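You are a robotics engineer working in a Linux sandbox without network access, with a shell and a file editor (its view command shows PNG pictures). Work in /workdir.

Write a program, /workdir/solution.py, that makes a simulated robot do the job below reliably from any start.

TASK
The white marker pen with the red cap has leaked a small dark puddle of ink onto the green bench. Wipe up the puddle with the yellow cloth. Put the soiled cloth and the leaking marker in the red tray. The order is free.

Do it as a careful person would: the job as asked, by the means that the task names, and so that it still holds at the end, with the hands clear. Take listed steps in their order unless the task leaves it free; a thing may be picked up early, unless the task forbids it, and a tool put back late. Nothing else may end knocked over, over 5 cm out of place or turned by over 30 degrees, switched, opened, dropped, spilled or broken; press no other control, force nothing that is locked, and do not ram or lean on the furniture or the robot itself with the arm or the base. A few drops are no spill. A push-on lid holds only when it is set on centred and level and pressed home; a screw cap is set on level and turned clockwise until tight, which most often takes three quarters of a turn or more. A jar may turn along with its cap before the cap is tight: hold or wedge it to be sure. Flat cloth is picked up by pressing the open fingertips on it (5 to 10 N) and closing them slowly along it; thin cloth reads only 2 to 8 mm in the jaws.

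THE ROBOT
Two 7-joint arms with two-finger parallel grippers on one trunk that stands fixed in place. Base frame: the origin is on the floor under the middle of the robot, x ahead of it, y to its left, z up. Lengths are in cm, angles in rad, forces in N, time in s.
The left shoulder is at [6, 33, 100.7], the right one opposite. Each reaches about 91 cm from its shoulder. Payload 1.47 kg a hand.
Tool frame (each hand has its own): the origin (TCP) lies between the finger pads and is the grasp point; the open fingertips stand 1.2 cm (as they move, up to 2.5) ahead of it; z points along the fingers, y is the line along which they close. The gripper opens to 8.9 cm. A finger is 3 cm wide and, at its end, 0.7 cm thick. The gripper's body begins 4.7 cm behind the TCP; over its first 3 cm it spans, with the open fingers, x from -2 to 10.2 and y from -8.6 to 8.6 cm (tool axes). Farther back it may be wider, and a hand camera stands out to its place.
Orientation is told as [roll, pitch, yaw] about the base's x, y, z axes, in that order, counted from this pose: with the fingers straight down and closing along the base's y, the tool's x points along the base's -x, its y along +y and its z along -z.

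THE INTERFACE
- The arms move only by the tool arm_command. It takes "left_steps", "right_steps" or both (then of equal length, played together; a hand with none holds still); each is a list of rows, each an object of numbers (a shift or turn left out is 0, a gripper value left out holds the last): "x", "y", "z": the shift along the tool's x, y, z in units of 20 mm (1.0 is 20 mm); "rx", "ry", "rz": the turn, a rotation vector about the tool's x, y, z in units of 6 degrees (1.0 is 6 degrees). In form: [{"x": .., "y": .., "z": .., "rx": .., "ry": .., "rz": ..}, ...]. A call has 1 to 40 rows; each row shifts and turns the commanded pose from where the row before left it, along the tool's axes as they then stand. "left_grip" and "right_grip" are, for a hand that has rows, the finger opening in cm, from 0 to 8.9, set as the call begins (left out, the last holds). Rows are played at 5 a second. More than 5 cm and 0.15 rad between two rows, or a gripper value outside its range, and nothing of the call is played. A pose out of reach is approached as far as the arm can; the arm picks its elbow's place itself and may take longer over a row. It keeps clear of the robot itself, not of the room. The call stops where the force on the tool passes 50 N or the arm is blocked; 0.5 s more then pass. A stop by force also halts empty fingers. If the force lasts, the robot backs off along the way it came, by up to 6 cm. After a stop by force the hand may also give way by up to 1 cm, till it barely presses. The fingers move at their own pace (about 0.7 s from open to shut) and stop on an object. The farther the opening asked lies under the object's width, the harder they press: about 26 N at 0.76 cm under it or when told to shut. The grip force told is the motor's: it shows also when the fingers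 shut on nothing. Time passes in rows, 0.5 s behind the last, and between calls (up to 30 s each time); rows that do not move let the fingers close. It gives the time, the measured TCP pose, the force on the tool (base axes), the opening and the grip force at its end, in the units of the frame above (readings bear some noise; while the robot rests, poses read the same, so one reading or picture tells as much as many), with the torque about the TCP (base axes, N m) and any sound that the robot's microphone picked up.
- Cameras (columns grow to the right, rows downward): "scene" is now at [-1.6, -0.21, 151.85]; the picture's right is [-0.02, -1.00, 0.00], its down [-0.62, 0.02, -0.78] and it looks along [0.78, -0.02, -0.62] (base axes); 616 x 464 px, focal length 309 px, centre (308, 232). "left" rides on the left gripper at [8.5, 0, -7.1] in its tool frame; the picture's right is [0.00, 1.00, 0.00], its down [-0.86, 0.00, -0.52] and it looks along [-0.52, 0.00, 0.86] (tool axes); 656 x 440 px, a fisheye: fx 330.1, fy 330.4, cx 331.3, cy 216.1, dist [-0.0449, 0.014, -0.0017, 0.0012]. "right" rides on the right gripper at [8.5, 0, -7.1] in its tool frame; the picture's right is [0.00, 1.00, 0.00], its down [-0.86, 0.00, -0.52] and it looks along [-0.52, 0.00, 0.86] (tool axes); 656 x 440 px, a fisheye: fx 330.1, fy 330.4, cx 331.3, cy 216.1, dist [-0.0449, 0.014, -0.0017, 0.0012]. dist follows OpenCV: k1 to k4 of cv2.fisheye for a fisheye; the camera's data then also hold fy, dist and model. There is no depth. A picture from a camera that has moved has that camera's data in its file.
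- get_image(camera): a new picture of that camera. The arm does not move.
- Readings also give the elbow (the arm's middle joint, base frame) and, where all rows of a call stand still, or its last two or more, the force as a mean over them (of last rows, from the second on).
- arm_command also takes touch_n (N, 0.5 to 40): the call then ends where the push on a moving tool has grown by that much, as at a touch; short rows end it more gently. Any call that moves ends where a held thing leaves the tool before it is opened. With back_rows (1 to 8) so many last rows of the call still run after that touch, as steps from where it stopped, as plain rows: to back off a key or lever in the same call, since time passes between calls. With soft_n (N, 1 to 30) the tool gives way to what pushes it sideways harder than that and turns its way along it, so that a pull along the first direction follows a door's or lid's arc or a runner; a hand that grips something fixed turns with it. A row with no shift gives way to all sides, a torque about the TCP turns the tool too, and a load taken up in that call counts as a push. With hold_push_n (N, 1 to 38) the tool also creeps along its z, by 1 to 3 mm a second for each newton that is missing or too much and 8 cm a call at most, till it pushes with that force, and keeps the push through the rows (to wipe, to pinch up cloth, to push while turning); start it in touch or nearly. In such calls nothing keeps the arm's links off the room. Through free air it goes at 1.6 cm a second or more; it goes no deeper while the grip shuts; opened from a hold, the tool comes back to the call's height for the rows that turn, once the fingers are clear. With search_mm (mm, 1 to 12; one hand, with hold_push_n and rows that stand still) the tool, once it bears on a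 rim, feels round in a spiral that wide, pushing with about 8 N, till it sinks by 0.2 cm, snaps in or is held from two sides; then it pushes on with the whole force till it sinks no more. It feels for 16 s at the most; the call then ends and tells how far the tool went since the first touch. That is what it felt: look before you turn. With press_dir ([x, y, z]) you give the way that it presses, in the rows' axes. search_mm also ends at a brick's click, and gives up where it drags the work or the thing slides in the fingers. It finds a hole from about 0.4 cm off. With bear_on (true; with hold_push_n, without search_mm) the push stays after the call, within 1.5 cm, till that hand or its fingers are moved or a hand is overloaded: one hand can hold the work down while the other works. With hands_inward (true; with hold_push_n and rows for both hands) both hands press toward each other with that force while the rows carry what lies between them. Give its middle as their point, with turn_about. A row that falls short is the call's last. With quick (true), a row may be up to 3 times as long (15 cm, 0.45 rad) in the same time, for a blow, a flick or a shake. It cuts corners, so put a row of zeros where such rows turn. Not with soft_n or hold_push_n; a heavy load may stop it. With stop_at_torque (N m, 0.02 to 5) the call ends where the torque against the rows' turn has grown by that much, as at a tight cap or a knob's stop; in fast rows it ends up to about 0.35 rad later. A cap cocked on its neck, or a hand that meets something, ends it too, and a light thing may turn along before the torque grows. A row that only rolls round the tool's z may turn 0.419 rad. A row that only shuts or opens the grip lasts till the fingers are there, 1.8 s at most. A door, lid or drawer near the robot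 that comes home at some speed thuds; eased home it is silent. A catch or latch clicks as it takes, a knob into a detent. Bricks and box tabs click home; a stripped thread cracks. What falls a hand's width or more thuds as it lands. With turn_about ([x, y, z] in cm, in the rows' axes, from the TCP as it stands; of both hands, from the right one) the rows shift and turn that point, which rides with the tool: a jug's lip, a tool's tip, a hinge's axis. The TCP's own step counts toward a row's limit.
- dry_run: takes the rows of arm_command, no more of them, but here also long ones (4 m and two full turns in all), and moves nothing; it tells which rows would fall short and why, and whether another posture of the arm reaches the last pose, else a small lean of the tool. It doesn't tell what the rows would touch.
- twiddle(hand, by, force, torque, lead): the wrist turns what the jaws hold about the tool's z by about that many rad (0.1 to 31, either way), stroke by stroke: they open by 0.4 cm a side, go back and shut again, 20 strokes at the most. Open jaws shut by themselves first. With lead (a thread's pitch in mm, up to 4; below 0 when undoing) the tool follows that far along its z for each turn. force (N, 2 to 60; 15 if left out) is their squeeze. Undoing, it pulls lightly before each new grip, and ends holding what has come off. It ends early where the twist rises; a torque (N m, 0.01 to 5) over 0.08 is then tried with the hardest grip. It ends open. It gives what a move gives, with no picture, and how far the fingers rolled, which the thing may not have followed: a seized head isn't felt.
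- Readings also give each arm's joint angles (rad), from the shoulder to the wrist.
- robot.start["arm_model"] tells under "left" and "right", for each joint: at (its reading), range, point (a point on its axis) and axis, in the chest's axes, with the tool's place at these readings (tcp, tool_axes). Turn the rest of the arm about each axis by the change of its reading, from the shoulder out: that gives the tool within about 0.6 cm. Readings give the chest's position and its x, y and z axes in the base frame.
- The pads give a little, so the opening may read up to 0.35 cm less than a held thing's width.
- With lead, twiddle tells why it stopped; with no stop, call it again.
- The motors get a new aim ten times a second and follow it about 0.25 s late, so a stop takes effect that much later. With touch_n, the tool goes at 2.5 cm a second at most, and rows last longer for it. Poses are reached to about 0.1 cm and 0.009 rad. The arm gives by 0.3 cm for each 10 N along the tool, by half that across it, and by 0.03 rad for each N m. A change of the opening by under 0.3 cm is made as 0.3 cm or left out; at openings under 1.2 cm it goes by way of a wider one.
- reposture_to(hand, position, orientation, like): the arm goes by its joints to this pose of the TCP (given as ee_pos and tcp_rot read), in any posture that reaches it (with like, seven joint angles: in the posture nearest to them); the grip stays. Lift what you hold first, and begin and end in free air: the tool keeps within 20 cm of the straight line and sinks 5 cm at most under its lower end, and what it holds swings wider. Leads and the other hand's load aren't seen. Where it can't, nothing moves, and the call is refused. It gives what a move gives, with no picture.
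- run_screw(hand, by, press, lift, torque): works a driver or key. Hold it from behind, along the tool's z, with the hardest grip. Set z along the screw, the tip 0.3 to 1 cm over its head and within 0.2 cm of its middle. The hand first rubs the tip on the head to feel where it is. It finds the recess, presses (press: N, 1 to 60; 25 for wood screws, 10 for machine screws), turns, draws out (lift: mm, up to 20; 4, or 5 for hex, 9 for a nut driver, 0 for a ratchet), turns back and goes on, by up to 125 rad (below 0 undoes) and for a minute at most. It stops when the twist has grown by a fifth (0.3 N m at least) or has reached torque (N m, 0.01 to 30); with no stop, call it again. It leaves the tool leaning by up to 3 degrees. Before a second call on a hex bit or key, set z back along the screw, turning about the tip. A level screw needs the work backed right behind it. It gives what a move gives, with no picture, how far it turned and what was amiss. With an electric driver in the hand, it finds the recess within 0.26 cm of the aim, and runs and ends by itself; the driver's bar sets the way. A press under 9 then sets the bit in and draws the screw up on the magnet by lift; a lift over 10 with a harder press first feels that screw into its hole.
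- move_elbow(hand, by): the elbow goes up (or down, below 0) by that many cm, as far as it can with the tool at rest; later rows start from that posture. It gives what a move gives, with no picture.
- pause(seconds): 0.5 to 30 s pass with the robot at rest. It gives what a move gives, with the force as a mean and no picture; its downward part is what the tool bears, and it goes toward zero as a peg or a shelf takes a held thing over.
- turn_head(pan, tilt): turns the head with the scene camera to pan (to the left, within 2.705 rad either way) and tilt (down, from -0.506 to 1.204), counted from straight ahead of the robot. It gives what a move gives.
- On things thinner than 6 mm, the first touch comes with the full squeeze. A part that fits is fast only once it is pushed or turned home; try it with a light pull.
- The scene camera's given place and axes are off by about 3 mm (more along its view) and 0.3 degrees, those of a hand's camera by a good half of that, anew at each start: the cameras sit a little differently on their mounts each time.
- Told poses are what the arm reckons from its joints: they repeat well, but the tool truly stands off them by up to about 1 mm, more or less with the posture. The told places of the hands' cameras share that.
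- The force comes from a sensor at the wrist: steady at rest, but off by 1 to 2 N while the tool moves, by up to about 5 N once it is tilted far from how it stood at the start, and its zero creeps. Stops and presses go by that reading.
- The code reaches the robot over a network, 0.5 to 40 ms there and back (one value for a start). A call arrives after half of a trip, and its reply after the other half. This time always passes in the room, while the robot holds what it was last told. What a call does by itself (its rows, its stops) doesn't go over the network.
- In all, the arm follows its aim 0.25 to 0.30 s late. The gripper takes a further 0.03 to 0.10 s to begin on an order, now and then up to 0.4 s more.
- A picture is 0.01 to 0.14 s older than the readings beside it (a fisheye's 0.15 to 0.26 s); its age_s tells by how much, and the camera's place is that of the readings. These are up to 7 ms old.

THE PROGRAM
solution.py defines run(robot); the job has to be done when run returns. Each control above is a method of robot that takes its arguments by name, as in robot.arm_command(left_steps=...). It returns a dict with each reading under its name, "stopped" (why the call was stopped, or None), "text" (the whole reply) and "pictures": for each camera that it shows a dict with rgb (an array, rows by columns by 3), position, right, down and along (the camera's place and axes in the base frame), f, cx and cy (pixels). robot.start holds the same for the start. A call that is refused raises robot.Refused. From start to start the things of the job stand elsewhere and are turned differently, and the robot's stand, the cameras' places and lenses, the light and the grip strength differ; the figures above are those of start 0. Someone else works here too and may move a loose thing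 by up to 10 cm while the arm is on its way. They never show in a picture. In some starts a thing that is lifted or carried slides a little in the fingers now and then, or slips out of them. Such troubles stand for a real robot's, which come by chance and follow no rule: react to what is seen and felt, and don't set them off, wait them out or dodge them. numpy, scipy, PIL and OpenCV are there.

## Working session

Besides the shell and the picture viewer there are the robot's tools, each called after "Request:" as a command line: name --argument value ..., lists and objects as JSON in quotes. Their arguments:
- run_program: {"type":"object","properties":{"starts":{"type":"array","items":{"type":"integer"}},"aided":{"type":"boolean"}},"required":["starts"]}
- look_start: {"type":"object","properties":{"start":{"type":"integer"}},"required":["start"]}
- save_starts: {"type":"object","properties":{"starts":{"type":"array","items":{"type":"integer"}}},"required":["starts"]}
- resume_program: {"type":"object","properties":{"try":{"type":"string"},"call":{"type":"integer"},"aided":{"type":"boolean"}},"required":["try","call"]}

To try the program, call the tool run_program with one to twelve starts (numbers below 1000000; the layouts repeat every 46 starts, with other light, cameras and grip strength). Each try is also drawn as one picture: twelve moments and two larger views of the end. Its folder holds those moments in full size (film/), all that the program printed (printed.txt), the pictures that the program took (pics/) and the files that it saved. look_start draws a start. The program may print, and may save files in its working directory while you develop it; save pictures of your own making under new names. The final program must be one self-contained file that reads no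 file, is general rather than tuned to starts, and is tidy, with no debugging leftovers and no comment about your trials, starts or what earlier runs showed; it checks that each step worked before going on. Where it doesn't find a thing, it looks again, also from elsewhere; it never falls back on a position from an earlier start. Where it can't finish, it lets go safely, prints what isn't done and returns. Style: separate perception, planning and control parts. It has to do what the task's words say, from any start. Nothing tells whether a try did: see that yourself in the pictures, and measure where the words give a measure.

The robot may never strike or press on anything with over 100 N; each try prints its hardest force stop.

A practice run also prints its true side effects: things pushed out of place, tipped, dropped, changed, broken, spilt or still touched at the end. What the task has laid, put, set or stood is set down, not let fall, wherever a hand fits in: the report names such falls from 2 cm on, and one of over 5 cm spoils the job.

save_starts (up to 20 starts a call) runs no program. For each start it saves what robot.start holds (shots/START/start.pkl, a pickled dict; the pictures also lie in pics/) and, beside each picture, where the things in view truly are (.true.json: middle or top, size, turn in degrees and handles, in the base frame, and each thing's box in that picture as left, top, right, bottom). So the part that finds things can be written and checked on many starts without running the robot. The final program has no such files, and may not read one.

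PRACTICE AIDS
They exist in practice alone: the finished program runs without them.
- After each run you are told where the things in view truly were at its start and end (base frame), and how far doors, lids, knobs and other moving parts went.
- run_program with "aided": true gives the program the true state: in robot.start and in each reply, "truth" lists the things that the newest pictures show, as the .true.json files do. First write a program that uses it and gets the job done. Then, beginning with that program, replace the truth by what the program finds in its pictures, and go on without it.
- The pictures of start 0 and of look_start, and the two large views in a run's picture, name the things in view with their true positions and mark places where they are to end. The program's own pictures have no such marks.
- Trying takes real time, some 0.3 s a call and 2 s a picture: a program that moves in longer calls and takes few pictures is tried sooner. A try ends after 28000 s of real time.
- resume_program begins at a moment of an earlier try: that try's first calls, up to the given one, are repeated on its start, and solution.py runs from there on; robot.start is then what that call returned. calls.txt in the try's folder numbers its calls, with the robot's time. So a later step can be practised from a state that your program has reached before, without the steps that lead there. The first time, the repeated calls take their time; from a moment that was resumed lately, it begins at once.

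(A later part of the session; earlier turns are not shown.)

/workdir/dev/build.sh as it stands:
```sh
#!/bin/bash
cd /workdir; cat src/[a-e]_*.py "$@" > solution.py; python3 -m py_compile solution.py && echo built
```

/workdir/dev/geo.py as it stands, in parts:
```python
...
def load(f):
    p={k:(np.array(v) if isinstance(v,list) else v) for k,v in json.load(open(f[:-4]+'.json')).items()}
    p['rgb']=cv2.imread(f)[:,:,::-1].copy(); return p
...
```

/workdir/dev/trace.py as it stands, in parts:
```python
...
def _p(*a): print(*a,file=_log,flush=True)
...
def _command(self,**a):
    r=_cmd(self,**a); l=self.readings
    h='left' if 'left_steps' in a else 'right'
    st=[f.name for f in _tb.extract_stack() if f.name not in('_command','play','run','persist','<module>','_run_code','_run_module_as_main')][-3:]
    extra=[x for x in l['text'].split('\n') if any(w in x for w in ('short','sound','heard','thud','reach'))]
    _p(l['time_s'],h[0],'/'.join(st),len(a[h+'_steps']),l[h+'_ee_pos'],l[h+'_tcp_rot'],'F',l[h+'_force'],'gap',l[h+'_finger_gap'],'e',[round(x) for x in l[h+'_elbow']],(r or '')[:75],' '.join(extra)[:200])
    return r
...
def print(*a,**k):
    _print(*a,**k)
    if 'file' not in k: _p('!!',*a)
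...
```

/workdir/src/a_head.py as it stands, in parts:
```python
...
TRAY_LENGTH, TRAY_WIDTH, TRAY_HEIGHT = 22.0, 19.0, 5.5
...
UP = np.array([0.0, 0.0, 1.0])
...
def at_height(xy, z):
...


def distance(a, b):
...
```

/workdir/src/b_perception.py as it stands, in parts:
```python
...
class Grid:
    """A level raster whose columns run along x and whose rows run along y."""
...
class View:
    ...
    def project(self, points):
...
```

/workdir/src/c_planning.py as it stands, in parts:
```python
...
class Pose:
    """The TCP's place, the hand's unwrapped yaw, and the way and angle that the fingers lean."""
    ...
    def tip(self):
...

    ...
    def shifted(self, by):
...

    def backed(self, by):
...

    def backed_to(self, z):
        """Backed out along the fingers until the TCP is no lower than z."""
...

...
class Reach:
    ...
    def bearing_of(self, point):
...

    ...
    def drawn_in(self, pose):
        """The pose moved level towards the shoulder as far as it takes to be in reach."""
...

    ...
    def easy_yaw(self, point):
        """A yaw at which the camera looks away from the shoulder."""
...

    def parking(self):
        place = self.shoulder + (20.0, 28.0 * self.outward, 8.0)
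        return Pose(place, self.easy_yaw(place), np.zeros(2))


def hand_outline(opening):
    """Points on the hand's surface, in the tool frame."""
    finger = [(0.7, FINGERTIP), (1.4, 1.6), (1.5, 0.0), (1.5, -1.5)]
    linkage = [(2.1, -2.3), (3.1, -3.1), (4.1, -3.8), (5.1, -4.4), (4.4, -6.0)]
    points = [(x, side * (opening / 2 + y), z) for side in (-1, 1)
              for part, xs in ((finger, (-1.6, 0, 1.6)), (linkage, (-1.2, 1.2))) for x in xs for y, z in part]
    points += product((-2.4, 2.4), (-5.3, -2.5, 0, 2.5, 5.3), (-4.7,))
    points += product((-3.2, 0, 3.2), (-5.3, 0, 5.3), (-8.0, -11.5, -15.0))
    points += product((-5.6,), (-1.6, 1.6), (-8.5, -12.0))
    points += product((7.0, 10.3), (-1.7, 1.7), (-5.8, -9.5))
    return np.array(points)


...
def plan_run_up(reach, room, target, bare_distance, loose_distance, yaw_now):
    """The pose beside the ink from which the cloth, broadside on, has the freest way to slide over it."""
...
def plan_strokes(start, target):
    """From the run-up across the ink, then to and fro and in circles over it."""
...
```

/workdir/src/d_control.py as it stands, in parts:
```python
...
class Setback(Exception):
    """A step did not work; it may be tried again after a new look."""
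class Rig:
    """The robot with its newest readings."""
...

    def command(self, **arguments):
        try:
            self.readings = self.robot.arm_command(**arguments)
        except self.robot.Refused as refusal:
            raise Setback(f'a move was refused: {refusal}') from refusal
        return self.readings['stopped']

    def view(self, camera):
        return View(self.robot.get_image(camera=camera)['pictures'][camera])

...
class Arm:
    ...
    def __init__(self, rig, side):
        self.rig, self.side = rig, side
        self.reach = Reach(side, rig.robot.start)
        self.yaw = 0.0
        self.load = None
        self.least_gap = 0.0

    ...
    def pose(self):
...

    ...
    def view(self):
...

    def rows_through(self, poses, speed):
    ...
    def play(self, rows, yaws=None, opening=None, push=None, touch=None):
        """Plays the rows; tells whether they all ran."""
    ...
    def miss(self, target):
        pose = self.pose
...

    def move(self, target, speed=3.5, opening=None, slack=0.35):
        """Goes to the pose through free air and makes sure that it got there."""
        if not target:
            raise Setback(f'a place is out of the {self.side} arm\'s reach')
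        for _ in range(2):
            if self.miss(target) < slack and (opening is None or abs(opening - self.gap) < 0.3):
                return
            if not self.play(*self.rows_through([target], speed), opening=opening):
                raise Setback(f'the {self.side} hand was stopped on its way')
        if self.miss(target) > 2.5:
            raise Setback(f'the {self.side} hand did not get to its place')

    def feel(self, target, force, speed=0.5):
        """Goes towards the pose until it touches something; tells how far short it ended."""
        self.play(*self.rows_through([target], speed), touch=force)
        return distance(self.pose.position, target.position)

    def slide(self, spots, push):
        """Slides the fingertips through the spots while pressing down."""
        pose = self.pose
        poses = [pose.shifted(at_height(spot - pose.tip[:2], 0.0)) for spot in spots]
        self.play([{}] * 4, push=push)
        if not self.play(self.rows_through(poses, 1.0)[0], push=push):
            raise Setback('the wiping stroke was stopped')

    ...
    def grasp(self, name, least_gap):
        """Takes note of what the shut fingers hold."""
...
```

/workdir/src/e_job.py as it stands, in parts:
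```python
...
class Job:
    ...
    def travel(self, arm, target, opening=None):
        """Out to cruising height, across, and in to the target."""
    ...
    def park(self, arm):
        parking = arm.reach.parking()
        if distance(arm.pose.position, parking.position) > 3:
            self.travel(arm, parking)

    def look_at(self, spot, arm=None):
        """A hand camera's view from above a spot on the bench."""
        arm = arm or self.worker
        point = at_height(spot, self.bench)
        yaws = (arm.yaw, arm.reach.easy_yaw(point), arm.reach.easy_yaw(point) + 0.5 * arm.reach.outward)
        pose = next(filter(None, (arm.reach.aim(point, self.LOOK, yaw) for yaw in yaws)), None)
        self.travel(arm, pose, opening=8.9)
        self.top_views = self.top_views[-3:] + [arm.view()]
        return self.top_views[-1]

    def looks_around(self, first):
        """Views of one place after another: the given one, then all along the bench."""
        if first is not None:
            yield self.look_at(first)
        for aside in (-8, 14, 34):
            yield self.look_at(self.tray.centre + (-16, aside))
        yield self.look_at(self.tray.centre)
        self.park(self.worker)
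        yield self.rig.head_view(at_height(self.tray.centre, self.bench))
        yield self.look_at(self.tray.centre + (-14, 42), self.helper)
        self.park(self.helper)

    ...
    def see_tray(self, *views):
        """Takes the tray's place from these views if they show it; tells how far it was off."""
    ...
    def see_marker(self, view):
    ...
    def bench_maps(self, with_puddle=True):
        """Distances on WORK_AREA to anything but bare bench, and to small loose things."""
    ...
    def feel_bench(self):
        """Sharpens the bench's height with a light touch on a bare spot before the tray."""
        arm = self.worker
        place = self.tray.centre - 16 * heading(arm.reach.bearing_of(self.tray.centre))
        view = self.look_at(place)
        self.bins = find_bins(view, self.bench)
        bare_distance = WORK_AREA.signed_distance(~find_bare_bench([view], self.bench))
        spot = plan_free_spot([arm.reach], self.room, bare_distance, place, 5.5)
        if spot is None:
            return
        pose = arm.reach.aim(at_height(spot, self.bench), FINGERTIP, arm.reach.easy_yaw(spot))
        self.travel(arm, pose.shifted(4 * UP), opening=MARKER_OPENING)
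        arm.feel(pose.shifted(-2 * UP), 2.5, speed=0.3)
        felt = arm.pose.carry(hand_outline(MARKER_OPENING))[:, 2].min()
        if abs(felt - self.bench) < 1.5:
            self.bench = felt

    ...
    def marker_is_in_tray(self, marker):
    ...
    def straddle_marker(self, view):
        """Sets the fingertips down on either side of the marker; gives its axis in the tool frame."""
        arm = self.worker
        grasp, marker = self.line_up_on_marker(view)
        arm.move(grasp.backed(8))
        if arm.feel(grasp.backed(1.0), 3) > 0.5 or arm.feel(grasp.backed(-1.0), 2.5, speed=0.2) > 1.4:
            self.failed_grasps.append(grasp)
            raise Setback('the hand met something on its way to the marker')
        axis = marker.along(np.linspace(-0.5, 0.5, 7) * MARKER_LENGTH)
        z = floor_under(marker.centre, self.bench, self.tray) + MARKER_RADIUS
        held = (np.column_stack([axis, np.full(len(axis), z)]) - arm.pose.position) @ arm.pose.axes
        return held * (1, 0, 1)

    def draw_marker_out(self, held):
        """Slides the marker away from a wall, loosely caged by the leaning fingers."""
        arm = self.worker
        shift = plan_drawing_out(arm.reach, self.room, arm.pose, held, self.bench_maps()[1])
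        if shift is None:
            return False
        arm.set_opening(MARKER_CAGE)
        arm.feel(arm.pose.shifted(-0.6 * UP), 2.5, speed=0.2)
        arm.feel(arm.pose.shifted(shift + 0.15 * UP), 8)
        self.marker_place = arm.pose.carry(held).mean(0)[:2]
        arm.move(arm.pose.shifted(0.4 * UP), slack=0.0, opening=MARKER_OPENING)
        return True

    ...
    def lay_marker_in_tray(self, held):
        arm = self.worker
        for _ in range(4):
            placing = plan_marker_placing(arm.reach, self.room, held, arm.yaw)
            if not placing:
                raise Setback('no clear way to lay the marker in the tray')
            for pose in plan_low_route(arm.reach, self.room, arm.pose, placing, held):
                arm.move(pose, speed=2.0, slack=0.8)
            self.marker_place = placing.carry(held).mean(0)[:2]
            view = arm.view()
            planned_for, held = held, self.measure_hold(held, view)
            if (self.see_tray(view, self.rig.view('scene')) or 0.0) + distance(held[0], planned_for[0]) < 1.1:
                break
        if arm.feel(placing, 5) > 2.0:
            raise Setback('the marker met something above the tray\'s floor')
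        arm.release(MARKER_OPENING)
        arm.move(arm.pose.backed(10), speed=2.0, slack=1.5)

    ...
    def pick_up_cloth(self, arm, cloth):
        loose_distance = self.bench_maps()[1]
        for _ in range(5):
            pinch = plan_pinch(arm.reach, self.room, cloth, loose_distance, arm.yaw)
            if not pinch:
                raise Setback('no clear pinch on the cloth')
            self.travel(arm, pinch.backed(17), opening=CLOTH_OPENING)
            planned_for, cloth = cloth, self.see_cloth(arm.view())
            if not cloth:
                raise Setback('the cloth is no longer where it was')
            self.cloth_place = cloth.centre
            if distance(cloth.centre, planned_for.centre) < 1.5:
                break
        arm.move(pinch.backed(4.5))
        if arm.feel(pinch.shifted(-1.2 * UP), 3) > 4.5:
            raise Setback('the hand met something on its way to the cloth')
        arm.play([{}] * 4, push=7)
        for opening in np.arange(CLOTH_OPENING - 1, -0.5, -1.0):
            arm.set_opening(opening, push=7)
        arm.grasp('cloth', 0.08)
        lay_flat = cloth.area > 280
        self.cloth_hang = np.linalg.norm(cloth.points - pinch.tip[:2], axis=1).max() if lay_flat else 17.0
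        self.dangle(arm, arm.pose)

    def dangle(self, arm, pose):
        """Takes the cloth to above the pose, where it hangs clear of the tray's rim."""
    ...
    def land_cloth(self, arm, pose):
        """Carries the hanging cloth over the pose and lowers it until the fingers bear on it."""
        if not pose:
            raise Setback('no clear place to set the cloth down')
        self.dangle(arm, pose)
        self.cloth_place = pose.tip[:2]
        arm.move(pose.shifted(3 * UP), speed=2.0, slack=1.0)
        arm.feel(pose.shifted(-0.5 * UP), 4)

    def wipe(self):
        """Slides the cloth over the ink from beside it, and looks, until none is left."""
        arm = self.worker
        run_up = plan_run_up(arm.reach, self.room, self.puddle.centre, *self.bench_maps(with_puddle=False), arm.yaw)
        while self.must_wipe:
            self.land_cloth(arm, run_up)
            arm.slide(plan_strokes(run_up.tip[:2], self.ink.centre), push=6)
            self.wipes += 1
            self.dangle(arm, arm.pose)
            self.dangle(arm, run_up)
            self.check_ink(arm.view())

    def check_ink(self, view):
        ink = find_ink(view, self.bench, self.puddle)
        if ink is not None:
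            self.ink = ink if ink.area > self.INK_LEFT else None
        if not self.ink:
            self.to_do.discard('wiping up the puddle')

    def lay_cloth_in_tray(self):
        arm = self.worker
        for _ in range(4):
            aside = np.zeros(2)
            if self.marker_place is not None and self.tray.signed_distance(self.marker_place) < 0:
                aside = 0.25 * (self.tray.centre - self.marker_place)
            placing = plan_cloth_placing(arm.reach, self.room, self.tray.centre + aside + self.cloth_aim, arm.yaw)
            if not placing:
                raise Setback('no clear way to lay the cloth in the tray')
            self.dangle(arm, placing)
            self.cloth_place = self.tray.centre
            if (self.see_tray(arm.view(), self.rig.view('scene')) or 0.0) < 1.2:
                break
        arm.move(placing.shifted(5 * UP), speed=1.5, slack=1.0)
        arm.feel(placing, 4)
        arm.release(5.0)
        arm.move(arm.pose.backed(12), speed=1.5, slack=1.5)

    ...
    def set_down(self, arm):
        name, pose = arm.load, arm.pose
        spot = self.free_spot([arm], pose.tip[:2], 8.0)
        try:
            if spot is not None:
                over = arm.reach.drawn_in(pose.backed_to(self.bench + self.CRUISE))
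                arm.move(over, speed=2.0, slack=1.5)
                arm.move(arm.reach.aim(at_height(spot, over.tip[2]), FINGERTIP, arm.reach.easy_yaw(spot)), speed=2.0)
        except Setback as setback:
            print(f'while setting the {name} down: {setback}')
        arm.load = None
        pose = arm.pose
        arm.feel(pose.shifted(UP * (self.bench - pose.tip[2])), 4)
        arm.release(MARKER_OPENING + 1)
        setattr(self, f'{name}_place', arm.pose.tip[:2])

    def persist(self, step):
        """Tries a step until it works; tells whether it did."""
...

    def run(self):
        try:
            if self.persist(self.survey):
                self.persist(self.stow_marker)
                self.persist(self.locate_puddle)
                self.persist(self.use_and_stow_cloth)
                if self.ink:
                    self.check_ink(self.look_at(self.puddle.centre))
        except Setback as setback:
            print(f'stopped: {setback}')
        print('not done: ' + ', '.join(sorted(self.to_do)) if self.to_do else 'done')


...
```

View /workdir/runs/009_start9/film.png

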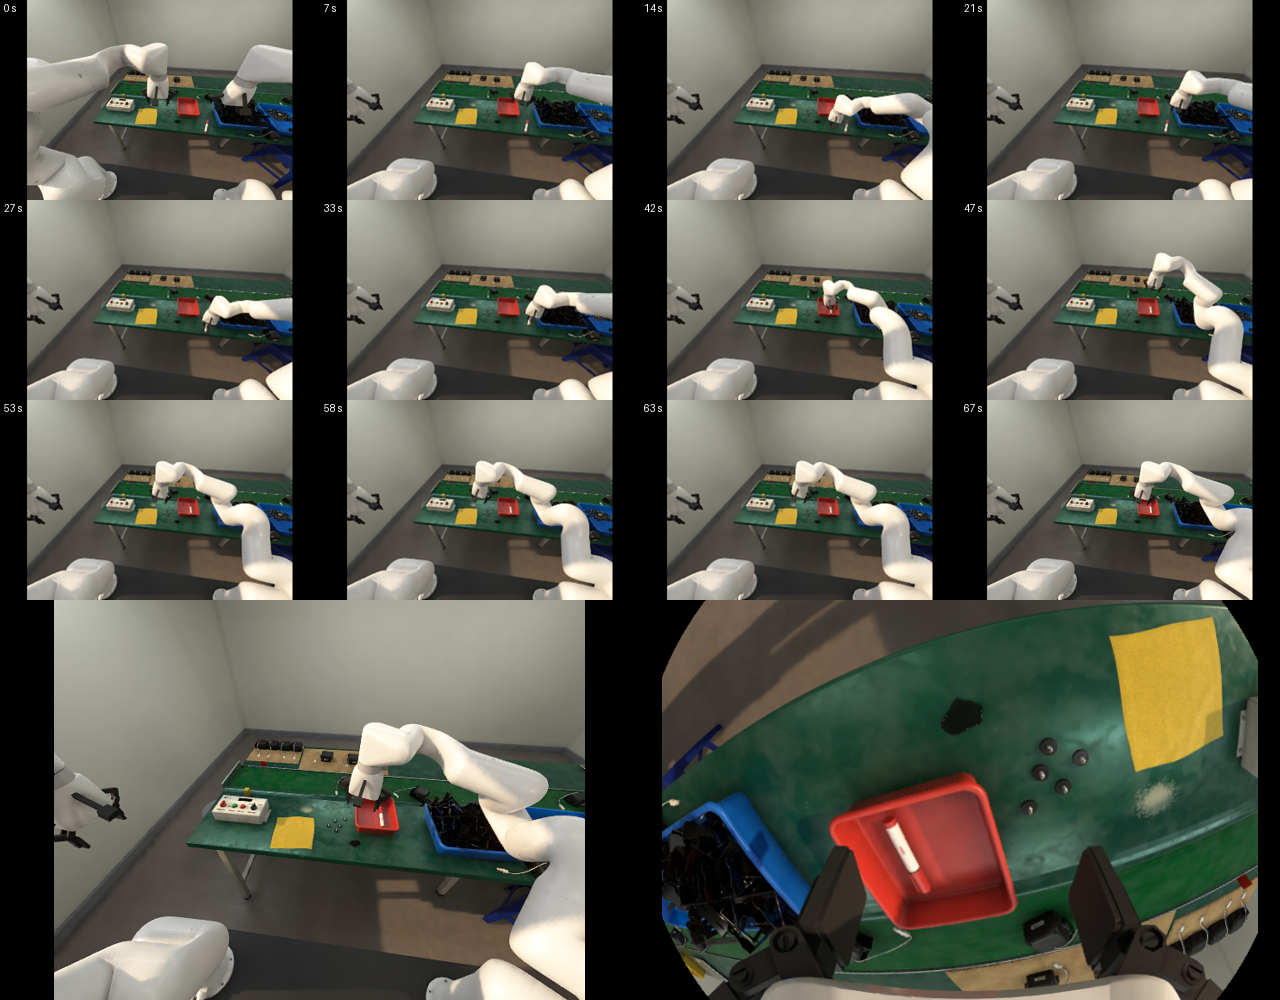

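```bash
cd /workdir; grep -h "feel_bench/feel" runs/00[89]*/trace.txt | cut -c1-130; grep -n "^3[0-4] " runs/009_start9/calls.txt; cp solution.py keep/sol_tmp.py; cat > solution.py <<'E'
import numpy as np
def run(robot):
    s=robot.start
    print(s['text'])
    print(s['right_joint angles'])
    r=robot.dry_run(right_steps=[{'y':1.0}]*4)
    print(r['text'])
    r=robot.arm_command(right_steps=[{'y':1.0}]*4)
    print(r['text'])
E
python3 - <<'E'
import pickle,numpy as np
d=pickle.load(open('/workdir/shots/9/start.pkl','rb'))
m=d['arm_model']['right']
for k,v in m.items(): print(k,np.round(v,3).tolist())
E
```

```text
13.3 r survey/feel_bench/feel 21 [57.03, -20.84, 78.57] [0.007, 0.0, -0.271] F [-0.3, -0.5, 0.3] gap 2.94 stopped in row 17 (right
12.1 r survey/feel_bench/feel 20 [52.5, -20.91, 78.51] [0.004, -0.002, -0.248] F [-0.2, -0.3, 0.3] gap 2.97 stopped in row 13 (rig
14.2 r survey/feel_bench/feel 20 [63.06, -16.46, 78.49] [-0.002, -0.001, -0.22] F [0.0, -0.2, 0.4] gap 2.96 stopped in row 14 (rig
11.9 r survey/feel_bench/feel 21 [27.03, -8.98, 78.47] [0.002, 0.0, 0.352] F [-0.5, -0.4, 1.5] gap 2.95 stopped in row 16 (right h
13.8 r survey/feel_bench/feel 21 [60.01, -17.96, 78.53] [0.0, -0.002, -0.228] F [-0.4, 0.3, 0.5] gap 2.95 e [29, -42, 118] stopped
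14.8 r survey/feel_bench/feel 21 [55.53, -19.52, 78.5] [-0.001, 0.002, -0.232] F [-0.3, -0.4, 0.8] gap 2.96 e [25, -41, 122] stopp
13.8 r survey/feel_bench/feel 20 [58.58, -14.99, 78.53] [0.003, 0.0, -0.169] F [0.1, 0.0, 0.5] gap 2.99 e [22, -19, 122] stopped i
13.7 r survey/feel_bench/feel 20 [56.96, -20.88, 78.5] [0.0, -0.002, -0.27] F [-0.1, 0.0, 0.5] gap 2.96 e [26, -42, 121] stopped i
13.4 r survey/feel_bench/feel 20 [61.43, -16.39, 78.47] [-0.002, 0.003, -0.21] F [-0.2, -0.7, 0.5] gap 2.96 e [23, -19, 120] stopp
13.2 r survey/feel_bench/feel 20 [52.5, -25.61, 78.48] [0.0, 0.0, -0.337] F [-0.2, -0.5, 0.2] gap 3.0 e [22, -48, 120] stopped in 
12.6 r survey/feel_bench/feel 21 [52.5, -16.46, 78.48] [0.004, 0.005, -0.159] F [-0.4, -0.1, 0.5] gap 2.96 e [18, -21, 125] stoppe
12.6 r survey/feel_bench/feel 21 [56.98, -16.62, 78.45] [0.002, 0.0, -0.188] F [0.3, -0.3, 0.7] gap 2.96 e [27, -40, 121] stopped 
10.2 r survey/feel_bench/feel 20 [60.02, -19.58, 82.35] [0.0, -0.002, -0.258] F [0.0, 0.0, 0.0] gap 2.96 e [21, -20, 123] stopped 
13.4 r survey/feel_bench/feel 20 [51.06, -29.99, 78.49] [0.002, 0.0, -0.437] F [-0.1, 0.1, 0.4] gap 2.96 e [19, -49, 122] stopped 
13.9 r survey/feel_bench/feel 20 [61.53, -24.03, 78.5] [-0.005, 0.003, -0.344] F [0.1, -0.2, 0.3] gap 2.96 e [27, -43, 119] stoppe
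14.0 r survey/feel_bench/feel 21 [52.54, -20.95, 78.48] [0.0, -0.002, -0.246] F [0.0, -0.5, 0.9] gap 2.97 e [23, -42, 124] stopped
30:30 49.9 s arm_command
31:31 50.0 s get_image
32:32 52.5 s arm_command
33:33 54.1 s arm_command
34:34 54.8 s arm_command
at [1.34, -0.796, -0.675, 2.012, -0.473, 1.778, -2.416]
range [[-3.054, 3.054], [-2.025, 2.059], [-3.054, 3.054], [-0.052, 3.159], [-3.054, 3.054], [-1.658, 3.107], [-3.054, 3.054]]
point [[6.0, -33.0, 0.0], [6.0, -33.0, 0.0], [1.21, -53.38, 20.5], [5.06, -51.34, 23.43], [31.44, -32.71, 37.21], [31.44, -32.71, 37.21], [37.12, -27.67, 27.51]]
axis [[0.0, 0.0, 1.0], [-0.974, 0.229, 0.0], [-0.164, -0.696, 0.7], [-0.66, 0.604, 0.446], [0.733, 0.649, 0.205], [-0.663, 0.749, 0.001], [-0.001, 0.0, -1.0]]Traceback (most recent call last):
  File "<stdin>", line 4, in <module>
    return _wrapfunc(a, 'round', decimals=decimals, out=out)
    return _wrapit(obj, method, *args, **kwds)
    result = getattr(arr, method)(*args, **kwds)
numpy._core._exceptions._UFuncOutputCastingError: Cannot cast ufunc 'multiply' output from dtype('float64') to dtype('bool') with casting rule 'same_kind'
```

Request:
resume_program --try "009_start9" --call 32 --aided true

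```text
start 9: the program ran to its end; ended at 54 s after 2 calls; force stops 0; side effects: none; picture: runs/010_start9/film.png
truly, at the start (base frame, cm): cleaning cloth middle [56.8, 19.8, 76.1], its own corners [[46.7, 27.8, 76.1], [48.7, 10.2, 76.1], [66.3, 12.0, 76.1], [64.4, 29.6, 76.1]], 100% lying open; reject tray middle [70.0, -17.0, 78.7], turned 0.0 degrees; marker pen middle [52.0, -32.0, 76.9], turned -20.0 degrees; lamp bracket middle [58.2, -48.1, 90.0], turned 85.0 degrees; lamp bracket middle [55.4, -49.9, 89.6], turned 83.0 degrees; lamp bracket middle [57.2, -45.6, 84.6], turned 112.0 degrees; lamp bracket middle [59.6, -45.7, 87.4], turned -99.0 degrees; lamp bracket middle [55.5, -48.9, 84.1], turned -45.0 degrees; lamp bracket middle [55.6, -46.2, 83.1], turned -26.0 degrees; lamp bracket middle [60.8, -46.9, 84.1], turned 6.0 degrees; lamp bracket middle [56.5, -53.4, 86.0], turned -24.0 degrees; thumb screw middle [59.8, 0.5, 76.8], turned -10.0 degrees; lamp bracket middle [55.4, -53.8, 85.3], turned -117.0 degrees; lamp bracket middle [67.6, -43.4, 87.5], turned -123.0 degrees; thumb screw middle [62.2, 4.2, 76.8], turned 170.0 degrees; lamp bracket middle [58.3, -46.5, 79.9], turned 26.0 degrees
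truly, at the end (base frame, cm): 
time_s: 52.5
left_ee_pos: [25.94, 60.97, 108.7]
left_tcp_rot: [0.002, 0.0, 1.452]
left_force: [-0.1, 0.1, 0.0]
left_torque: [-0.01, -0.03, 0.0]
left_finger_gap: 8.88
left_finger_force: 0.1
left_joint angles: [-0.031, -0.62, -0.651, 2.114, -0.361, 1.546, -2.267]
left_elbow: [-7.7, 35.71, 127.02]
right_ee_pos: [54.21, 7.79, 99.86]
right_tcp_rot: [0.084, -0.047, -0.262]
right_force: [0.0, -0.3, 0.2]
right_torque: [0.06, 0.0, -0.01]
right_finger_gap: 8.88
right_finger_force: 0.1
right_joint angles: [3.06, -1.018, -1.625, 1.264, -1.063, 1.597, -1.686]
right_elbow: [31.41, -29.8, 115.8]
right hand out of reach, approached as far as the arm can: row 5 (row 5: joint 1 at its end (1 is at the shoulder); short by 0.4 cm and 0.0 rad)
right joints allow a turn about the tool's z of: [4.712, -1.396]
chest position: [-0.01, 0.01, 100.71]
chest axes: [[1.0, 0.0, 0.0], [0.0, 1.0, 0.0], [0.0, 0.0, 1.0]]
head pan, tilt: [0.127, 0.74]
[3.06, -1.018, -1.625, 1.264, -1.063, 1.597, -1.686]
right hand would fall short: row 1, 2, 3, 4 (row 1: joint 1 at its end (1 is at the shoulder); short by 1.9 cm and 0.0 rad; another posture of the arm reaches the last pose)
time_s: 54.1
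left_ee_pos: [25.93, 60.98, 108.7]
left_tcp_rot: [0.002, 0.0, 1.452]
left_force: [-0.1, 0.1, -0.2]
left_torque: [-0.01, -0.02, 0.0]
left_finger_gap: 8.88
left_finger_force: 0.0
left_joint angles: [-0.031, -0.62, -0.651, 2.114, -0.361, 1.546, -2.267]
left_elbow: [-7.7, 35.71, 127.02]
right_ee_pos: [54.26, 7.92, 99.83]
right_tcp_rot: [0.091, -0.044, -0.26]
right_force: [-0.1, 0.0, 0.1]
right_torque: [0.01, -0.01, -0.02]
right_finger_gap: 8.88
right_finger_force: 0.1
right_joint angles: [3.06, -1.023, -1.623, 1.264, -1.063, 1.592, -1.686]
right_elbow: [31.51, -29.91, 115.8]
right hand out of reach, approached as far as the arm can: row 1 (row 1: joint 1 at its end (1 is at the shoulder); short by 1.9 cm and 0.0 rad)
right joints allow a turn about the tool's z of: [4.712, -1.396]
chest position: [-0.01, 0.01, 100.71]
chest axes: [[1.0, 0.0, 0.0], [0.0, 1.0, 0.0], [0.0, 0.0, 1.0]]
head pan, tilt: [0.127, 0.74]
```

```bash
cd /workdir; for s in 4 18 23 27 33; do echo $s; grep " r " runs/009_start$s/trace.txt | grep -v set_open | grep -o "^[0-9.]* \|e \[[^]]*\]" | tr -d '\n' | sed 's/e //g; s/, /,/g; s/\]/] /g' | fold -w 220; echo; done
```

```text
4
6.2 [16,-45,126] 7.7 [12,-48,126] 9.4 [17,-49,124] 13.4 [19,-49,122] 15.9 [12,-48,126] 17.8 [15,-44,127] 24.5 [11,-33,130] 25.4 [12,-28,129] 27.0 [13,-24,128] 30.4 [16,-20,126] 32.4 [17,-20,125] 35.3 [14,-23,128] 36.2 [1
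3,-25,129] 38.8 [28,-18,114] 43.4 [29,-18,111] 45.4 [29,-18,111] 46.9 [28,-18,114] 48.1 [28,-19,115] 49.7 [28,-23,118] 52.2 [13,-23,128] 55.3 [20,-13,118] 59.1 [21,-13,116] 60.1 [26,-13,110] 61.6 [23,-11,112] 64.6 [23,-1
1,110] 65.9 [23,-11,110] 80.1 [21,-14,118] 84.5 [10,-34,130] 86.7 [16,-25,128] 88.8 [17,-24,127] 89.9 [17,-24,127] 91.2 [17,-24,127] 99.8 [19,-19,123] 108.3 [19,-20,124] 109.6 [18,-22,126] 111.9 [12,-29,130] 113.2 [10,-3
4,130] 115.3 [27,-24,119] 118.1 [28,-22,118] 120.6 [29,-22,116] 122.9 [29,-22,116] 125.2 [27,-23,119] 126.1 [27,-24,119] 127.4 [28,-25,119] 
18
7.0 [18,-22,126] 8.5 [17,-22,126] 10.2 [20,-19,123] 13.8 [22,-19,122] 16.3 [17,-24,127] 17.8 [21,-26,126] 24.3 [18,-16,122] 25.3 [19,-15,120] 27.1 [21,-15,119] 30.7 [23,-14,116] 32.7 [24,-14,116] 35.3 [21,-15,118] 36.3 [
20,-15,119] 40.4 [30,-19,110] 45.3 [30,-17,107] 47.4 [30,-17,107] 49.2 [30,-19,110] 50.4 [29,-19,114] 51.3 [26,-17,116] 54.4 [19,-12,118] 60.4 [18,-13,119] 65.4 [20,-13,117] 66.1 [20,-13,117] 73.1 [13,-11,120] 74.0 [14,-
10,118] 75.5 [19,-8,110] 78.4 [20,-8,106] 79.8 [21,-8,106] 94.2 [20,-10,113] 98.4 [15,-17,124] 100.7 [18,-13,119] 102.8 [19,-13,119] 104.0 [19,-13,119] 105.4 [19,-13,119] 113.9 [21,-11,115] 122.5 [21,-13,117] 123.8 [20,-
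13,118] 126.0 [18,-18,124] 127.5 [16,-21,126] 129.8 [29,-21,116] 132.9 [31,-20,111] 135.6 [31,-20,109] 137.9 [32,-20,109] 140.3 [30,-21,113] 141.2 [29,-21,115] 142.8 [26,-20,118] 
23
7.2 [22,-22,123] 8.2 [19,-23,125] 9.7 [22,-20,122] 13.4 [23,-19,120] 15.8 [19,-22,125] 17.2 [28,-25,119] 23.8 [24,-19,120] 24.9 [24,-19,120] 25.9 [24,-17,118] 27.5 [25,-17,117] 30.8 [26,-16,114] 32.9 [26,-15,114] 35.5 [2
5,-16,116] 36.5 [24,-17,117] 40.4 [27,-17,114] 45.2 [31,-19,108] 47.2 [32,-19,108] 48.9 [27,-17,115] 50.0 [23,-18,120] 51.1 [27,-20,118] 54.1 [24,-17,118] 57.1 [20,-12,116] 61.5 [11,-12,122] 62.4 [13,-11,119] 63.8 [20,-8
,109] 66.5 [22,-8,104] 67.9 [22,-8,104] 82.3 [21,-10,112] 86.4 [18,-16,122] 88.7 [21,-13,118] 90.8 [21,-13,117] 91.9 [21,-13,117] 93.2 [21,-13,117] 101.7 [25,-13,111] 110.2 [25,-13,113] 111.5 [23,-14,116] 113.6 [22,-17,1
20] 115.1 [19,-20,124] 117.2 [29,-21,115] 119.9 [31,-20,111] 122.4 [31,-19,109] 124.7 [31,-19,109] 127.0 [28,-19,116] 127.9 [27,-20,118] 128.8 [27,-21,118] 
27
6.0 [13,-24,128] 7.1 [12,-26,129] 8.7 [16,-20,126] 12.6 [18,-21,125] 15.2 [12,-29,130] 16.9 [25,-25,122] 20.1 [24,-25,123] 21.0 [25,-24,122] 22.7 [26,-25,121] 26.1 [28,-25,119] 28.0 [28,-27,120] 30.9 [26,-27,122] 31.9 [2
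5,-28,123] 34.3 [30,-20,113] 38.9 [30,-20,113] 41.1 [30,-20,113] 42.7 [30,-20,113] 43.9 [27,-20,117] 45.8 [28,-24,119] 49.2 [17,-24,127] 51.5 [20,-15,120] 54.2 [18,-13,119] 55.2 [18,-13,119] 57.4 [22,-10,112] 60.4 [23,-1
0,108] 61.7 [23,-10,108] 71.7 [22,-14,117] 76.2 [12,-30,130] 78.6 [18,-27,127] 80.7 [19,-26,127] 82.6 [19,-26,127] 84.0 [19,-26,127] 92.6 [23,-21,122] 101.2 [23,-22,123] 102.6 [22,-24,124] 104.8 [17,-27,128] 106.1 [12,-3
1,130] 108.4 [28,-25,119] 111.4 [30,-25,117] 114.0 [30,-24,115] 116.4 [30,-24,115] 118.7 [30,-25,117] 119.8 [29,-25,118] 120.7 [28,-26,119] 
33
6.2 [17,-21,125] 7.6 [17,-20,125] 9.2 [21,-20,123] 10.2 [21,-20,123] 12.5 [18,-23,126] 13.8 [11,-32,130] 18.3 [12,-32,130] 19.3 [13,-29,129] 21.0 [15,-26,128] 24.3 [18,-23,126] 26.4 [18,-22,126] 29.1 [16,-25,128] 30.1 [1
4,-27,129] 32.7 [31,-23,113] 37.5 [31,-21,112] 39.6 [31,-21,112] 41.4 [32,-24,112] 42.7 [29,-23,117] 43.7 [28,-23,118] 46.9 [18,-20,125] 49.3 [20,-13,118] 53.2 [19,-12,117] 54.0 [20,-12,117] 56.2 [22,-10,110] 59.1 [24,-1
0,107] 60.5 [24,-10,107] 75.7 [21,-12,115] 80.2 [13,-24,128] 82.6 [17,-18,124] 84.3 [18,-17,123] 85.5 [18,-17,123] 86.9 [18,-17,123] 95.4 [22,-14,118] 104.0 [21,-15,119] 105.3 [20,-17,121] 107.5 [16,-21,126] 109.6 [14,-2
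7,129] 112.0 [29,-23,117] 114.9 [32,-23,111] 117.7 [32,-22,109] 120.0 [32,-22,109] 122.5 [34,-26,108] 123.5 [29,-23,117] 125.0 [28,-23,118] 
```

```bash
cd /workdir; python3 - <<'E'
def edit(path, pairs):
    s=open(path).read()
    for a,b,new in pairs:
        i=s.index(a); j=s.index(b,i+1) if b else len(s)
        s=s[:i]+new+s[j:]
    open(path,'w').write(s)
def rep(path,*pairs):
    s=open(path).read()
    for a,b in pairs:
        assert s.count(a)==1,(a,s.count(a))
        s=s.replace(a,b)
    open(path,'w').write(s)
open('dev/ed.py','w').write('''def edit(path, pairs):
    s=open(path).read()
    for a,b,new in pairs:
        i=s.index(a); j=s.index(b,i+1) if b else len(s)
        s=s[:i]+new+s[j:]
    open(path,'w').write(s)
def rep(path,*pairs):
    s=open(path).read()
    for a,b in pairs:
        assert s.count(a)==1,(a,s.count(a))
        s=s.replace(a,b)
    open(path,'w').write(s)
''')
edit('src/c_planning.py',[("    def parking(self):","def hand_outline",'''    def high_pose(self, ahead, aside):
        place = self.shoulder + (ahead, aside * self.outward, 8.0)
        return Pose(place, self.easy_yaw(place), np.zeros(2))

    def parking(self):
        return self.high_pose(20.0, 28.0)

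    def ready(self):
        return self.high_pose(44.0, -8.0)

    def plain_posture(self, pose):
        """Rough joint angles for the pose with the shoulder facing it and the elbow up."""
        towards = self.bearing_of(pose.position)
        return [-self.outward * towards, 0.1, 0.0, 1.6, 0.0, 1.5, self.outward * (pose.yaw - towards) - np.pi]


''')])
edit('src/d_control.py',[("    def command(self","    def view(self, camera",'''    def call(self, control, **arguments):
        """Runs one of the robot's controls; tells why it was stopped, if it was."""
        try:
            self.readings = getattr(self.robot, control)(**arguments)
        except self.robot.Refused as refusal:
            raise Setback(f'a move was refused: {refusal}') from refusal
        return self.readings['stopped']

    def command(self, **arguments):
        return self.call('arm_command', **arguments)

'''),
("    def feel(self","    def slide(",'''    def unwind(self):
        """Goes by the joints to the ready pose, in a posture that leaves all of them room to turn."""
        ready = self.reach.ready()
        self.move(self.reach.drawn_in(self.pose.backed_to(ready.position[2])), slack=4.0)
        self.rig.call('reposture_to', hand=self.side, position=ready.position.tolist(),
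                      orientation=[0.0, 0.0, ready.yaw], like=self.reach.plain_posture(ready))
        self.yaw, self.unwound = ready.yaw, True

    def feel(self, target, force=4.0, speed=0.5):
        """Goes towards the pose until a touch repeats at one place; tells how far short it ended."""
        short = np.inf
        for _ in range(4):
            arrived = self.play(*self.rows_through([target], speed), touch=force)
            before, short = short, distance(self.pose.position, target.position)
            if arrived or before - short < 0.2:
                break
        return short

''')])
rep('src/d_control.py',("        self.yaw = 0.0\n","        self.yaw = 0.0\n        self.unwound = False\n"),
("""        if self.miss(target) > 2.5:
""","""        if self.miss(target) > max(slack, 2.5):
            self.unwound = False
"""))
rep('src/e_job.py',
("""            self.travel(arm, parking)
""","""            self.travel(arm, parking)
            arm.unwound = False
"""),
("""        arm = arm or self.worker
        point = at_height(spot, self.bench)
""","""        arm = arm or self.worker
        if not arm.unwound:
            arm.unwind()
        point = at_height(spot, self.bench)
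"""),
("arm.feel(pose.shifted(-2 * UP), 2.5, speed=0.3)","arm.feel(pose.shifted(-2 * UP), speed=0.3)"),
("arm.feel(grasp.backed(1.0), 3) > 0.5 or arm.feel(grasp.backed(-1.0), 2.5, speed=0.2) > 1.4","arm.feel(grasp.backed(1.0)) > 0.5 or arm.feel(grasp.backed(-1.0), speed=0.2) > 1.4"),
("arm.feel(arm.pose.shifted(-0.6 * UP), 2.5, speed=0.2)","arm.feel(arm.pose.shifted(-0.6 * UP), speed=0.2)"),
("arm.feel(arm.pose.shifted(shift + 0.15 * UP), 8)","arm.feel(arm.pose.shifted(shift + 0.15 * UP), force=8)"),
("arm.feel(placing, 5) > 2.0","arm.feel(placing) > 2.0"),
("arm.feel(pinch.shifted(-1.2 * UP), 3) > 4.5","arm.feel(pinch.shifted(-1.2 * UP)) > 4.5"),
("""        arm.move(pose.shifted(3 * UP), speed=2.0, slack=1.0)
        arm.feel(pose.shifted(-0.5 * UP), 4)
""","""        arm.move(pose.shifted((TRAY_HEIGHT + 2) * UP), speed=2.0, slack=1.0)
        if arm.feel(pose.shifted(-0.5 * UP)) > 3.5:
            raise Setback('the cloth met something above the bench')
"""),
("arm.feel(placing, 4)","arm.feel(placing)"),
("arm.feel(pose.shifted(UP * (self.bench - pose.tip[2])), 4)","arm.feel(pose.shifted(UP * (self.bench - pose.tip[2])))"),
("""        self.park(self.worker)
        self.pick_up_cloth(arm, cloth)
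""","""        self.park(self.worker)
        arm.unwind()
        self.pick_up_cloth(arm, cloth)
"""),
)
edit('src/e_job.py',[("    def wipe(self):","    def check_ink",'''    def line_up_on_puddle(self):
        """Takes the hanging cloth to above the run-up, and gives that pose."""
        arm = self.worker
        for _ in range(3):
            maps = self.bench_maps(with_puddle=False)
            run_up = plan_run_up(arm.reach, self.room, self.puddle.centre, *maps, arm.yaw)
            if not run_up:
                break
            self.dangle(arm, run_up)
            if (self.see_tray(arm.view()) or 0.0) < 1.5:
                return run_up
        raise Setback('no clear way to slide the cloth over the puddle')

    def wipe(self):
        """Slides the cloth over the ink from beside it, and looks, until none is left."""
        arm = self.worker
        run_up = self.line_up_on_puddle()
        while self.must_wipe:
            self.land_cloth(arm, run_up)
            arm.slide(plan_strokes(run_up.tip[:2], self.ink.centre), push=6)
            self.wipes += 1
            self.dangle(arm, arm.pose)
            self.dangle(arm, run_up)
            self.check_ink(arm.view())

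'''),
("    def run(self):","def run(robot)",'''    def check_the_end(self):
        """Looks again at what may have changed, or stayed hidden, while the cloth was handled."""
        marker = self.see_marker(self.top_views[-1])
        if marker and not self.marker_is_in_tray(marker):
            self.marker_place = marker.centre
            self.to_do.add('putting the marker in the tray')
            self.persist(self.stow_marker)
        if self.ink:
            self.check_ink(self.look_at(self.puddle.centre))

    def run(self):
        try:
            if self.persist(self.survey):
                for step in (self.stow_marker, self.locate_puddle, self.use_and_stow_cloth, self.check_the_end):
                    self.persist(step)
        except Setback as setback:
            print(f'stopped: {setback}')
        print('not done: ' + ', '.join(sorted(self.to_do)) if self.to_do else 'done')


''')])
s=open('dev/trace.py').read()
s=s.replace("'e',[round(x) for x in l[h+'_elbow']],","'j',[round(x,1) for x in l[h+'_joint angles']],")
s+='''_call=Rig.call
def _c(self,control,**a):
    r=_call(self,control,**a)
    if control!='arm_command': l=self.readings; h=a['hand']; _p(l['time_s'],h[0],control,l[h+'_ee_pos'],l[h+'_tcp_rot'],l[h+'_joint angles'],r)
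    return r
Rig.call=_c
_fi=find_ink
def find_ink(view,bench,puddle):
    g=Grid(puddle.centre,8.0,0.05); col,row=view.project(np.dstack([g.xy,np.full(g.shape,bench)]))
    import os
    n=len([f for f in os.listdir('.') if f.startswith('ink')])
    cv2.imwrite(f'ink{n}.png',cv2.remap(np.ascontiguousarray(view.camera['rgb']),col,row,cv2.INTER_CUBIC)[:,:,::-1])
    return _fi(view,bench,puddle)
'''
open('dev/trace.py','w').write(s)
E
dev/build.sh dev/trace.py
```

```text
built
```

Request:
run_program --starts '[3,5,9,12,17,22,26,6,7,8,10,11]'

```text
start 3: the program ran to its end; ended at 137 s after 79 calls; force stops 0; side effects: none; picture: runs/011_start3/film.png
truly, at the start (base frame, cm): 
truly, at the end (base frame, cm): 
done

start 5: the program ran to its end; ended at 137 s after 77 calls; force stops 0; side effects: none; picture: runs/011_start5/film.png
truly, at the start (base frame, cm): cleaning cloth middle [66.8, 14.8, 76.1], its own corners [[56.7, 22.8, 76.1], [58.7, 5.2, 76.1], [76.3, 7.0, 76.1], [74.4, 24.6, 76.1]], 100% lying open; reject tray middle [80.0, -22.0, 78.7], turned 0.0 degrees; marker pen middle [61.0, -37.4, 76.9], turned -155.0 degrees; thumb screw middle [69.8, -4.5, 76.8], turned -10.0 degrees; lamp bracket middle [65.4, -54.9, 89.6], turned 83.0 degrees
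truly, at the end (base frame, cm): 
done

start 9: the program ran to its end; ended at 135 s after 75 calls; force stops 0; side effects: none; picture: runs/011_start9/film.png
truly, at the start (base frame, cm): cleaning cloth middle [56.8, 19.8, 76.1], its own corners [[46.7, 27.8, 76.1], [48.7, 10.2, 76.1], [66.3, 12.0, 76.1], [64.4, 29.6, 76.1]], 100% lying open; reject tray middle [70.0, -17.0, 78.7], turned 0.0 degrees; marker pen middle [52.0, -32.0, 76.9], turned -20.0 degrees; lamp bracket middle [58.2, -48.1, 90.0], turned 85.0 degrees; lamp bracket middle [55.4, -49.9, 89.6], turned 83.0 degrees; lamp bracket middle [57.2, -45.6, 84.6], turned 112.0 degrees; lamp bracket middle [59.6, -45.7, 87.4], turned -99.0 degrees; lamp bracket middle [55.5, -48.9, 84.1], turned -45.0 degrees; lamp bracket middle [55.6, -46.2, 83.1], turned -26.0 degrees; lamp bracket middle [60.8, -46.9, 84.1], turned 6.0 degrees; lamp bracket middle [56.5, -53.4, 86.0], turned -24.0 degrees; thumb screw middle [59.8, 0.5, 76.8], turned -10.0 degrees; lamp bracket middle [55.4, -53.8, 85.3], turned -117.0 degrees; lamp bracket middle [67.6, -43.4, 87.5], turned -123.0 degrees; thumb screw middle [62.2, 4.2, 76.8], turned 170.0 degrees; lamp bracket middle [58.3, -46.5, 79.9], turned 26.0 degrees
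truly, at the end (base frame, cm): 
done

start 12: the program ran to its end; ended at 151 s after 86 calls; force stops 0; side effects: none; picture: runs/011_start12/film.png
truly, at the start (base frame, cm): cleaning cloth middle [66.8, 14.8, 76.1], its own corners [[56.7, 22.8, 76.1], [58.7, 5.2, 76.1], [76.3, 7.0, 76.1], [74.4, 24.6, 76.1]], 100% lying open; reject tray middle [80.0, -22.0, 78.7], turned 0.0 degrees; marker pen middle [57.5, -29.7, 76.9], turned -102.0 degrees; lamp bracket middle [65.4, -54.9, 89.6], turned 83.0 degrees; lamp bracket middle [67.2, -50.6, 84.6], turned 112.0 degrees; lamp bracket middle [68.2, -53.1, 90.0], turned 85.0 degrees
truly, at the end (base frame, cm): 
stow_marker: the right hand missed the marker
done

start 17: the program ran to its end; ended at 134 s after 75 calls; force stops 0; side effects: none; picture: runs/011_start17/film.png
truly, at the start (base frame, cm): 
truly, at the end (base frame, cm): 
done

start 22: the program ran to its end; ended at 137 s after 76 calls; force stops 0; side effects: none; picture: runs/011_start22/film.png
truly, at the start (base frame, cm): 
truly, at the end (base frame, cm): 
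done

start 26: the program ran to its end; ended at 138 s after 76 calls; force stops 0; side effects: none; picture: runs/011_start26/film.png
truly, at the start (base frame, cm): cleaning cloth middle [56.8, 14.8, 76.1], its own corners [[46.7, 22.8, 76.1], [48.7, 5.2, 76.1], [66.3, 7.0, 76.1], [64.4, 24.6, 76.1]], 100% lying open; reject tray middle [70.0, -22.0, 78.7], turned 0.0 degrees; marker pen middle [64.5, -38.2, 76.9], turned 151.0 degrees; lamp bracket middle [57.2, -50.6, 84.6], turned 112.0 degrees; lamp bracket middle [58.2, -53.1, 90.0], turned 85.0 degrees; lamp bracket middle [59.6, -50.7, 87.4], turned -99.0 degrees; lamp bracket middle [55.4, -54.9, 89.6], turned 83.0 degrees; lamp bracket middle [55.6, -51.2, 83.1], turned -26.0 degrees; lamp bracket middle [55.5, -53.9, 84.1], turned -45.0 degrees; lamp bracket middle [60.8, -51.9, 84.1], turned 6.0 degrees; thumb screw middle [59.8, -4.5, 76.8], turned -10.0 degrees; lamp bracket middle [67.6, -48.4, 87.5], turned -123.0 degrees; lamp bracket middle [62.5, -49.6, 81.4], turned 176.0 degrees; thumb screw middle [62.2, -0.8, 76.8], turned 170.0 degrees; lamp bracket middle [56.5, -58.4, 86.0], turned -24.0 degrees; lamp bracket middle [58.3, -51.5, 79.9], turned 26.0 degrees
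truly, at the end (base frame, cm): 
done

start 6: the program ran to its end; ended at 132 s after 75 calls; force stops 0; side effects: none; picture: runs/011_start6/film.png
truly, at the start (base frame, cm): 
truly, at the end (base frame, cm): 
done

start 7: the program ran to its end; ended at 131 s after 76 calls; force stops 0; side effects: none; picture: runs/011_start7/film.png
truly, at the start (base frame, cm): cleaning cloth middle [66.8, 19.8, 76.1], its own corners [[56.7, 27.8, 76.1], [58.7, 10.2, 76.1], [76.3, 12.0, 76.1], [74.4, 29.6, 76.1]], 100% lying open; reject tray middle [78.5, -17.4, 78.7], turned 87.0 degrees; marker pen middle [59.7, -27.5, 76.9], turned 133.0 degrees; lamp bracket middle [65.4, -49.9, 89.6], turned 83.0 degrees; lamp bracket middle [68.2, -48.1, 90.0], turned 85.0 degrees; lamp bracket middle [67.2, -45.6, 84.6], turned 112.0 degrees; lamp bracket middle [65.5, -48.9, 84.1], turned -45.0 degrees
truly, at the end (base frame, cm): 
done

start 8: the program ran to its end; ended at 139 s after 76 calls; force stops 0; side effects: none; picture: runs/011_start8/film.png
truly, at the start (base frame, cm): cleaning cloth middle [66.8, 19.8, 76.1], its own corners [[56.7, 27.8, 76.1], [58.7, 10.2, 76.1], [76.3, 12.0, 76.1], [74.4, 29.6, 76.1]], 100% lying open; reject tray middle [80.0, -17.0, 78.7], turned 0.0 degrees; marker pen middle [64.2, -25.6, 76.9], turned 94.0 degrees; lamp bracket middle [65.4, -49.9, 89.6], turned 83.0 degrees; lamp bracket middle [67.2, -45.6, 84.6], turned 112.0 degrees; lamp bracket middle [68.2, -48.1, 90.0], turned 85.0 degrees; lamp bracket middle [65.6, -46.2, 83.1], turned -26.0 degrees; lamp bracket middle [65.5, -48.9, 84.1], turned -45.0 degrees; lamp bracket middle [69.6, -45.7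, 87.4], turned -99.0 degrees; lamp bracket middle [66.5, -53.4, 86.0], turned -24.0 degrees; lamp bracket middle [65.4, -53.8, 85.3], turned -117.0 degrees; lamp bracket middle [70.8, -46.9, 84.1], turned 6.0 degrees; lamp bracket middle [68.3, -46.5, 79.9], turned 26.0 degrees; lamp bracket middle [67.1, -48.1, 77.8], turned -88.0 degrees; lamp bracket middle [72.5, -44.6, 81.4], turned 176.0 degrees
truly, at the end (base frame, cm): 
done

start 10: the program ran to its end; ended at 134 s after 75 calls; force stops 0; side effects: none; picture: runs/011_start10/film.png
truly, at the start (base frame, cm): cleaning cloth middle [66.8, 19.8, 76.1], its own corners [[56.7, 27.8, 76.1], [58.7, 10.2, 76.1], [76.3, 12.0, 76.1], [74.4, 29.6, 76.1]], 100% lying open; reject tray middle [80.0, -17.0, 78.7], turned 0.0 degrees; marker pen middle [59.1, -22.6, 76.9], turned 103.0 degrees; lamp bracket middle [65.4, -49.9, 89.6], turned 83.0 degrees; lamp bracket middle [67.2, -45.6, 84.6], turned 112.0 degrees; lamp bracket middle [68.2, -48.1, 90.0], turned 85.0 degrees; lamp bracket middle [65.6, -46.2, 83.1], turned -26.0 degrees; lamp bracket middle [65.5, -48.9, 84.1], turned -45.0 degrees; lamp bracket middle [69.6, -45.7, 87.4], turned -99.0 degrees; lamp bracket middle [66.5, -53.4, 86.0], turned -24.0 degrees; thumb screw middle [69.8, 0.5, 76.8], turned -10.0 degrees; lamp bracket middle [70.8, -46.9, 84.1], turned 6.0 degrees; lamp bracket middle [65.4, -53.8, 85.3], turned -117.0 degrees
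truly, at the end (base frame, cm): 
done

start 11: the program ran to its end; ended at 139 s after 76 calls; force stops 0; side effects: none; picture: runs/011_start11/film.png
truly, at the start (base frame, cm): cleaning cloth middle [66.8, 14.8, 76.1], its own corners [[56.7, 22.8, 76.1], [58.7, 5.2, 76.1], [76.3, 7.0, 76.1], [74.4, 24.6, 76.1]], 100% lying open; reject tray middle [80.0, -22.0, 78.7], turned 0.0 degrees; marker pen middle [61.6, -29.0, 76.9], turned 128.0 degrees; lamp bracket middle [67.2, -50.6, 84.6], turned 112.0 degrees; thumb screw middle [69.8, -4.5, 76.8], turned -10.0 degrees; lamp bracket middle [65.4, -54.9, 89.6], turned 83.0 degrees; lamp bracket middle [65.6, -51.2, 83.1], turned -26.0 degrees; lamp bracket middle [68.2, -53.1, 90.0], turned 85.0 degrees; lamp bracket middle [69.6, -50.7, 87.4], turned -99.0 degrees
truly, at the end (base frame, cm): 
done
```

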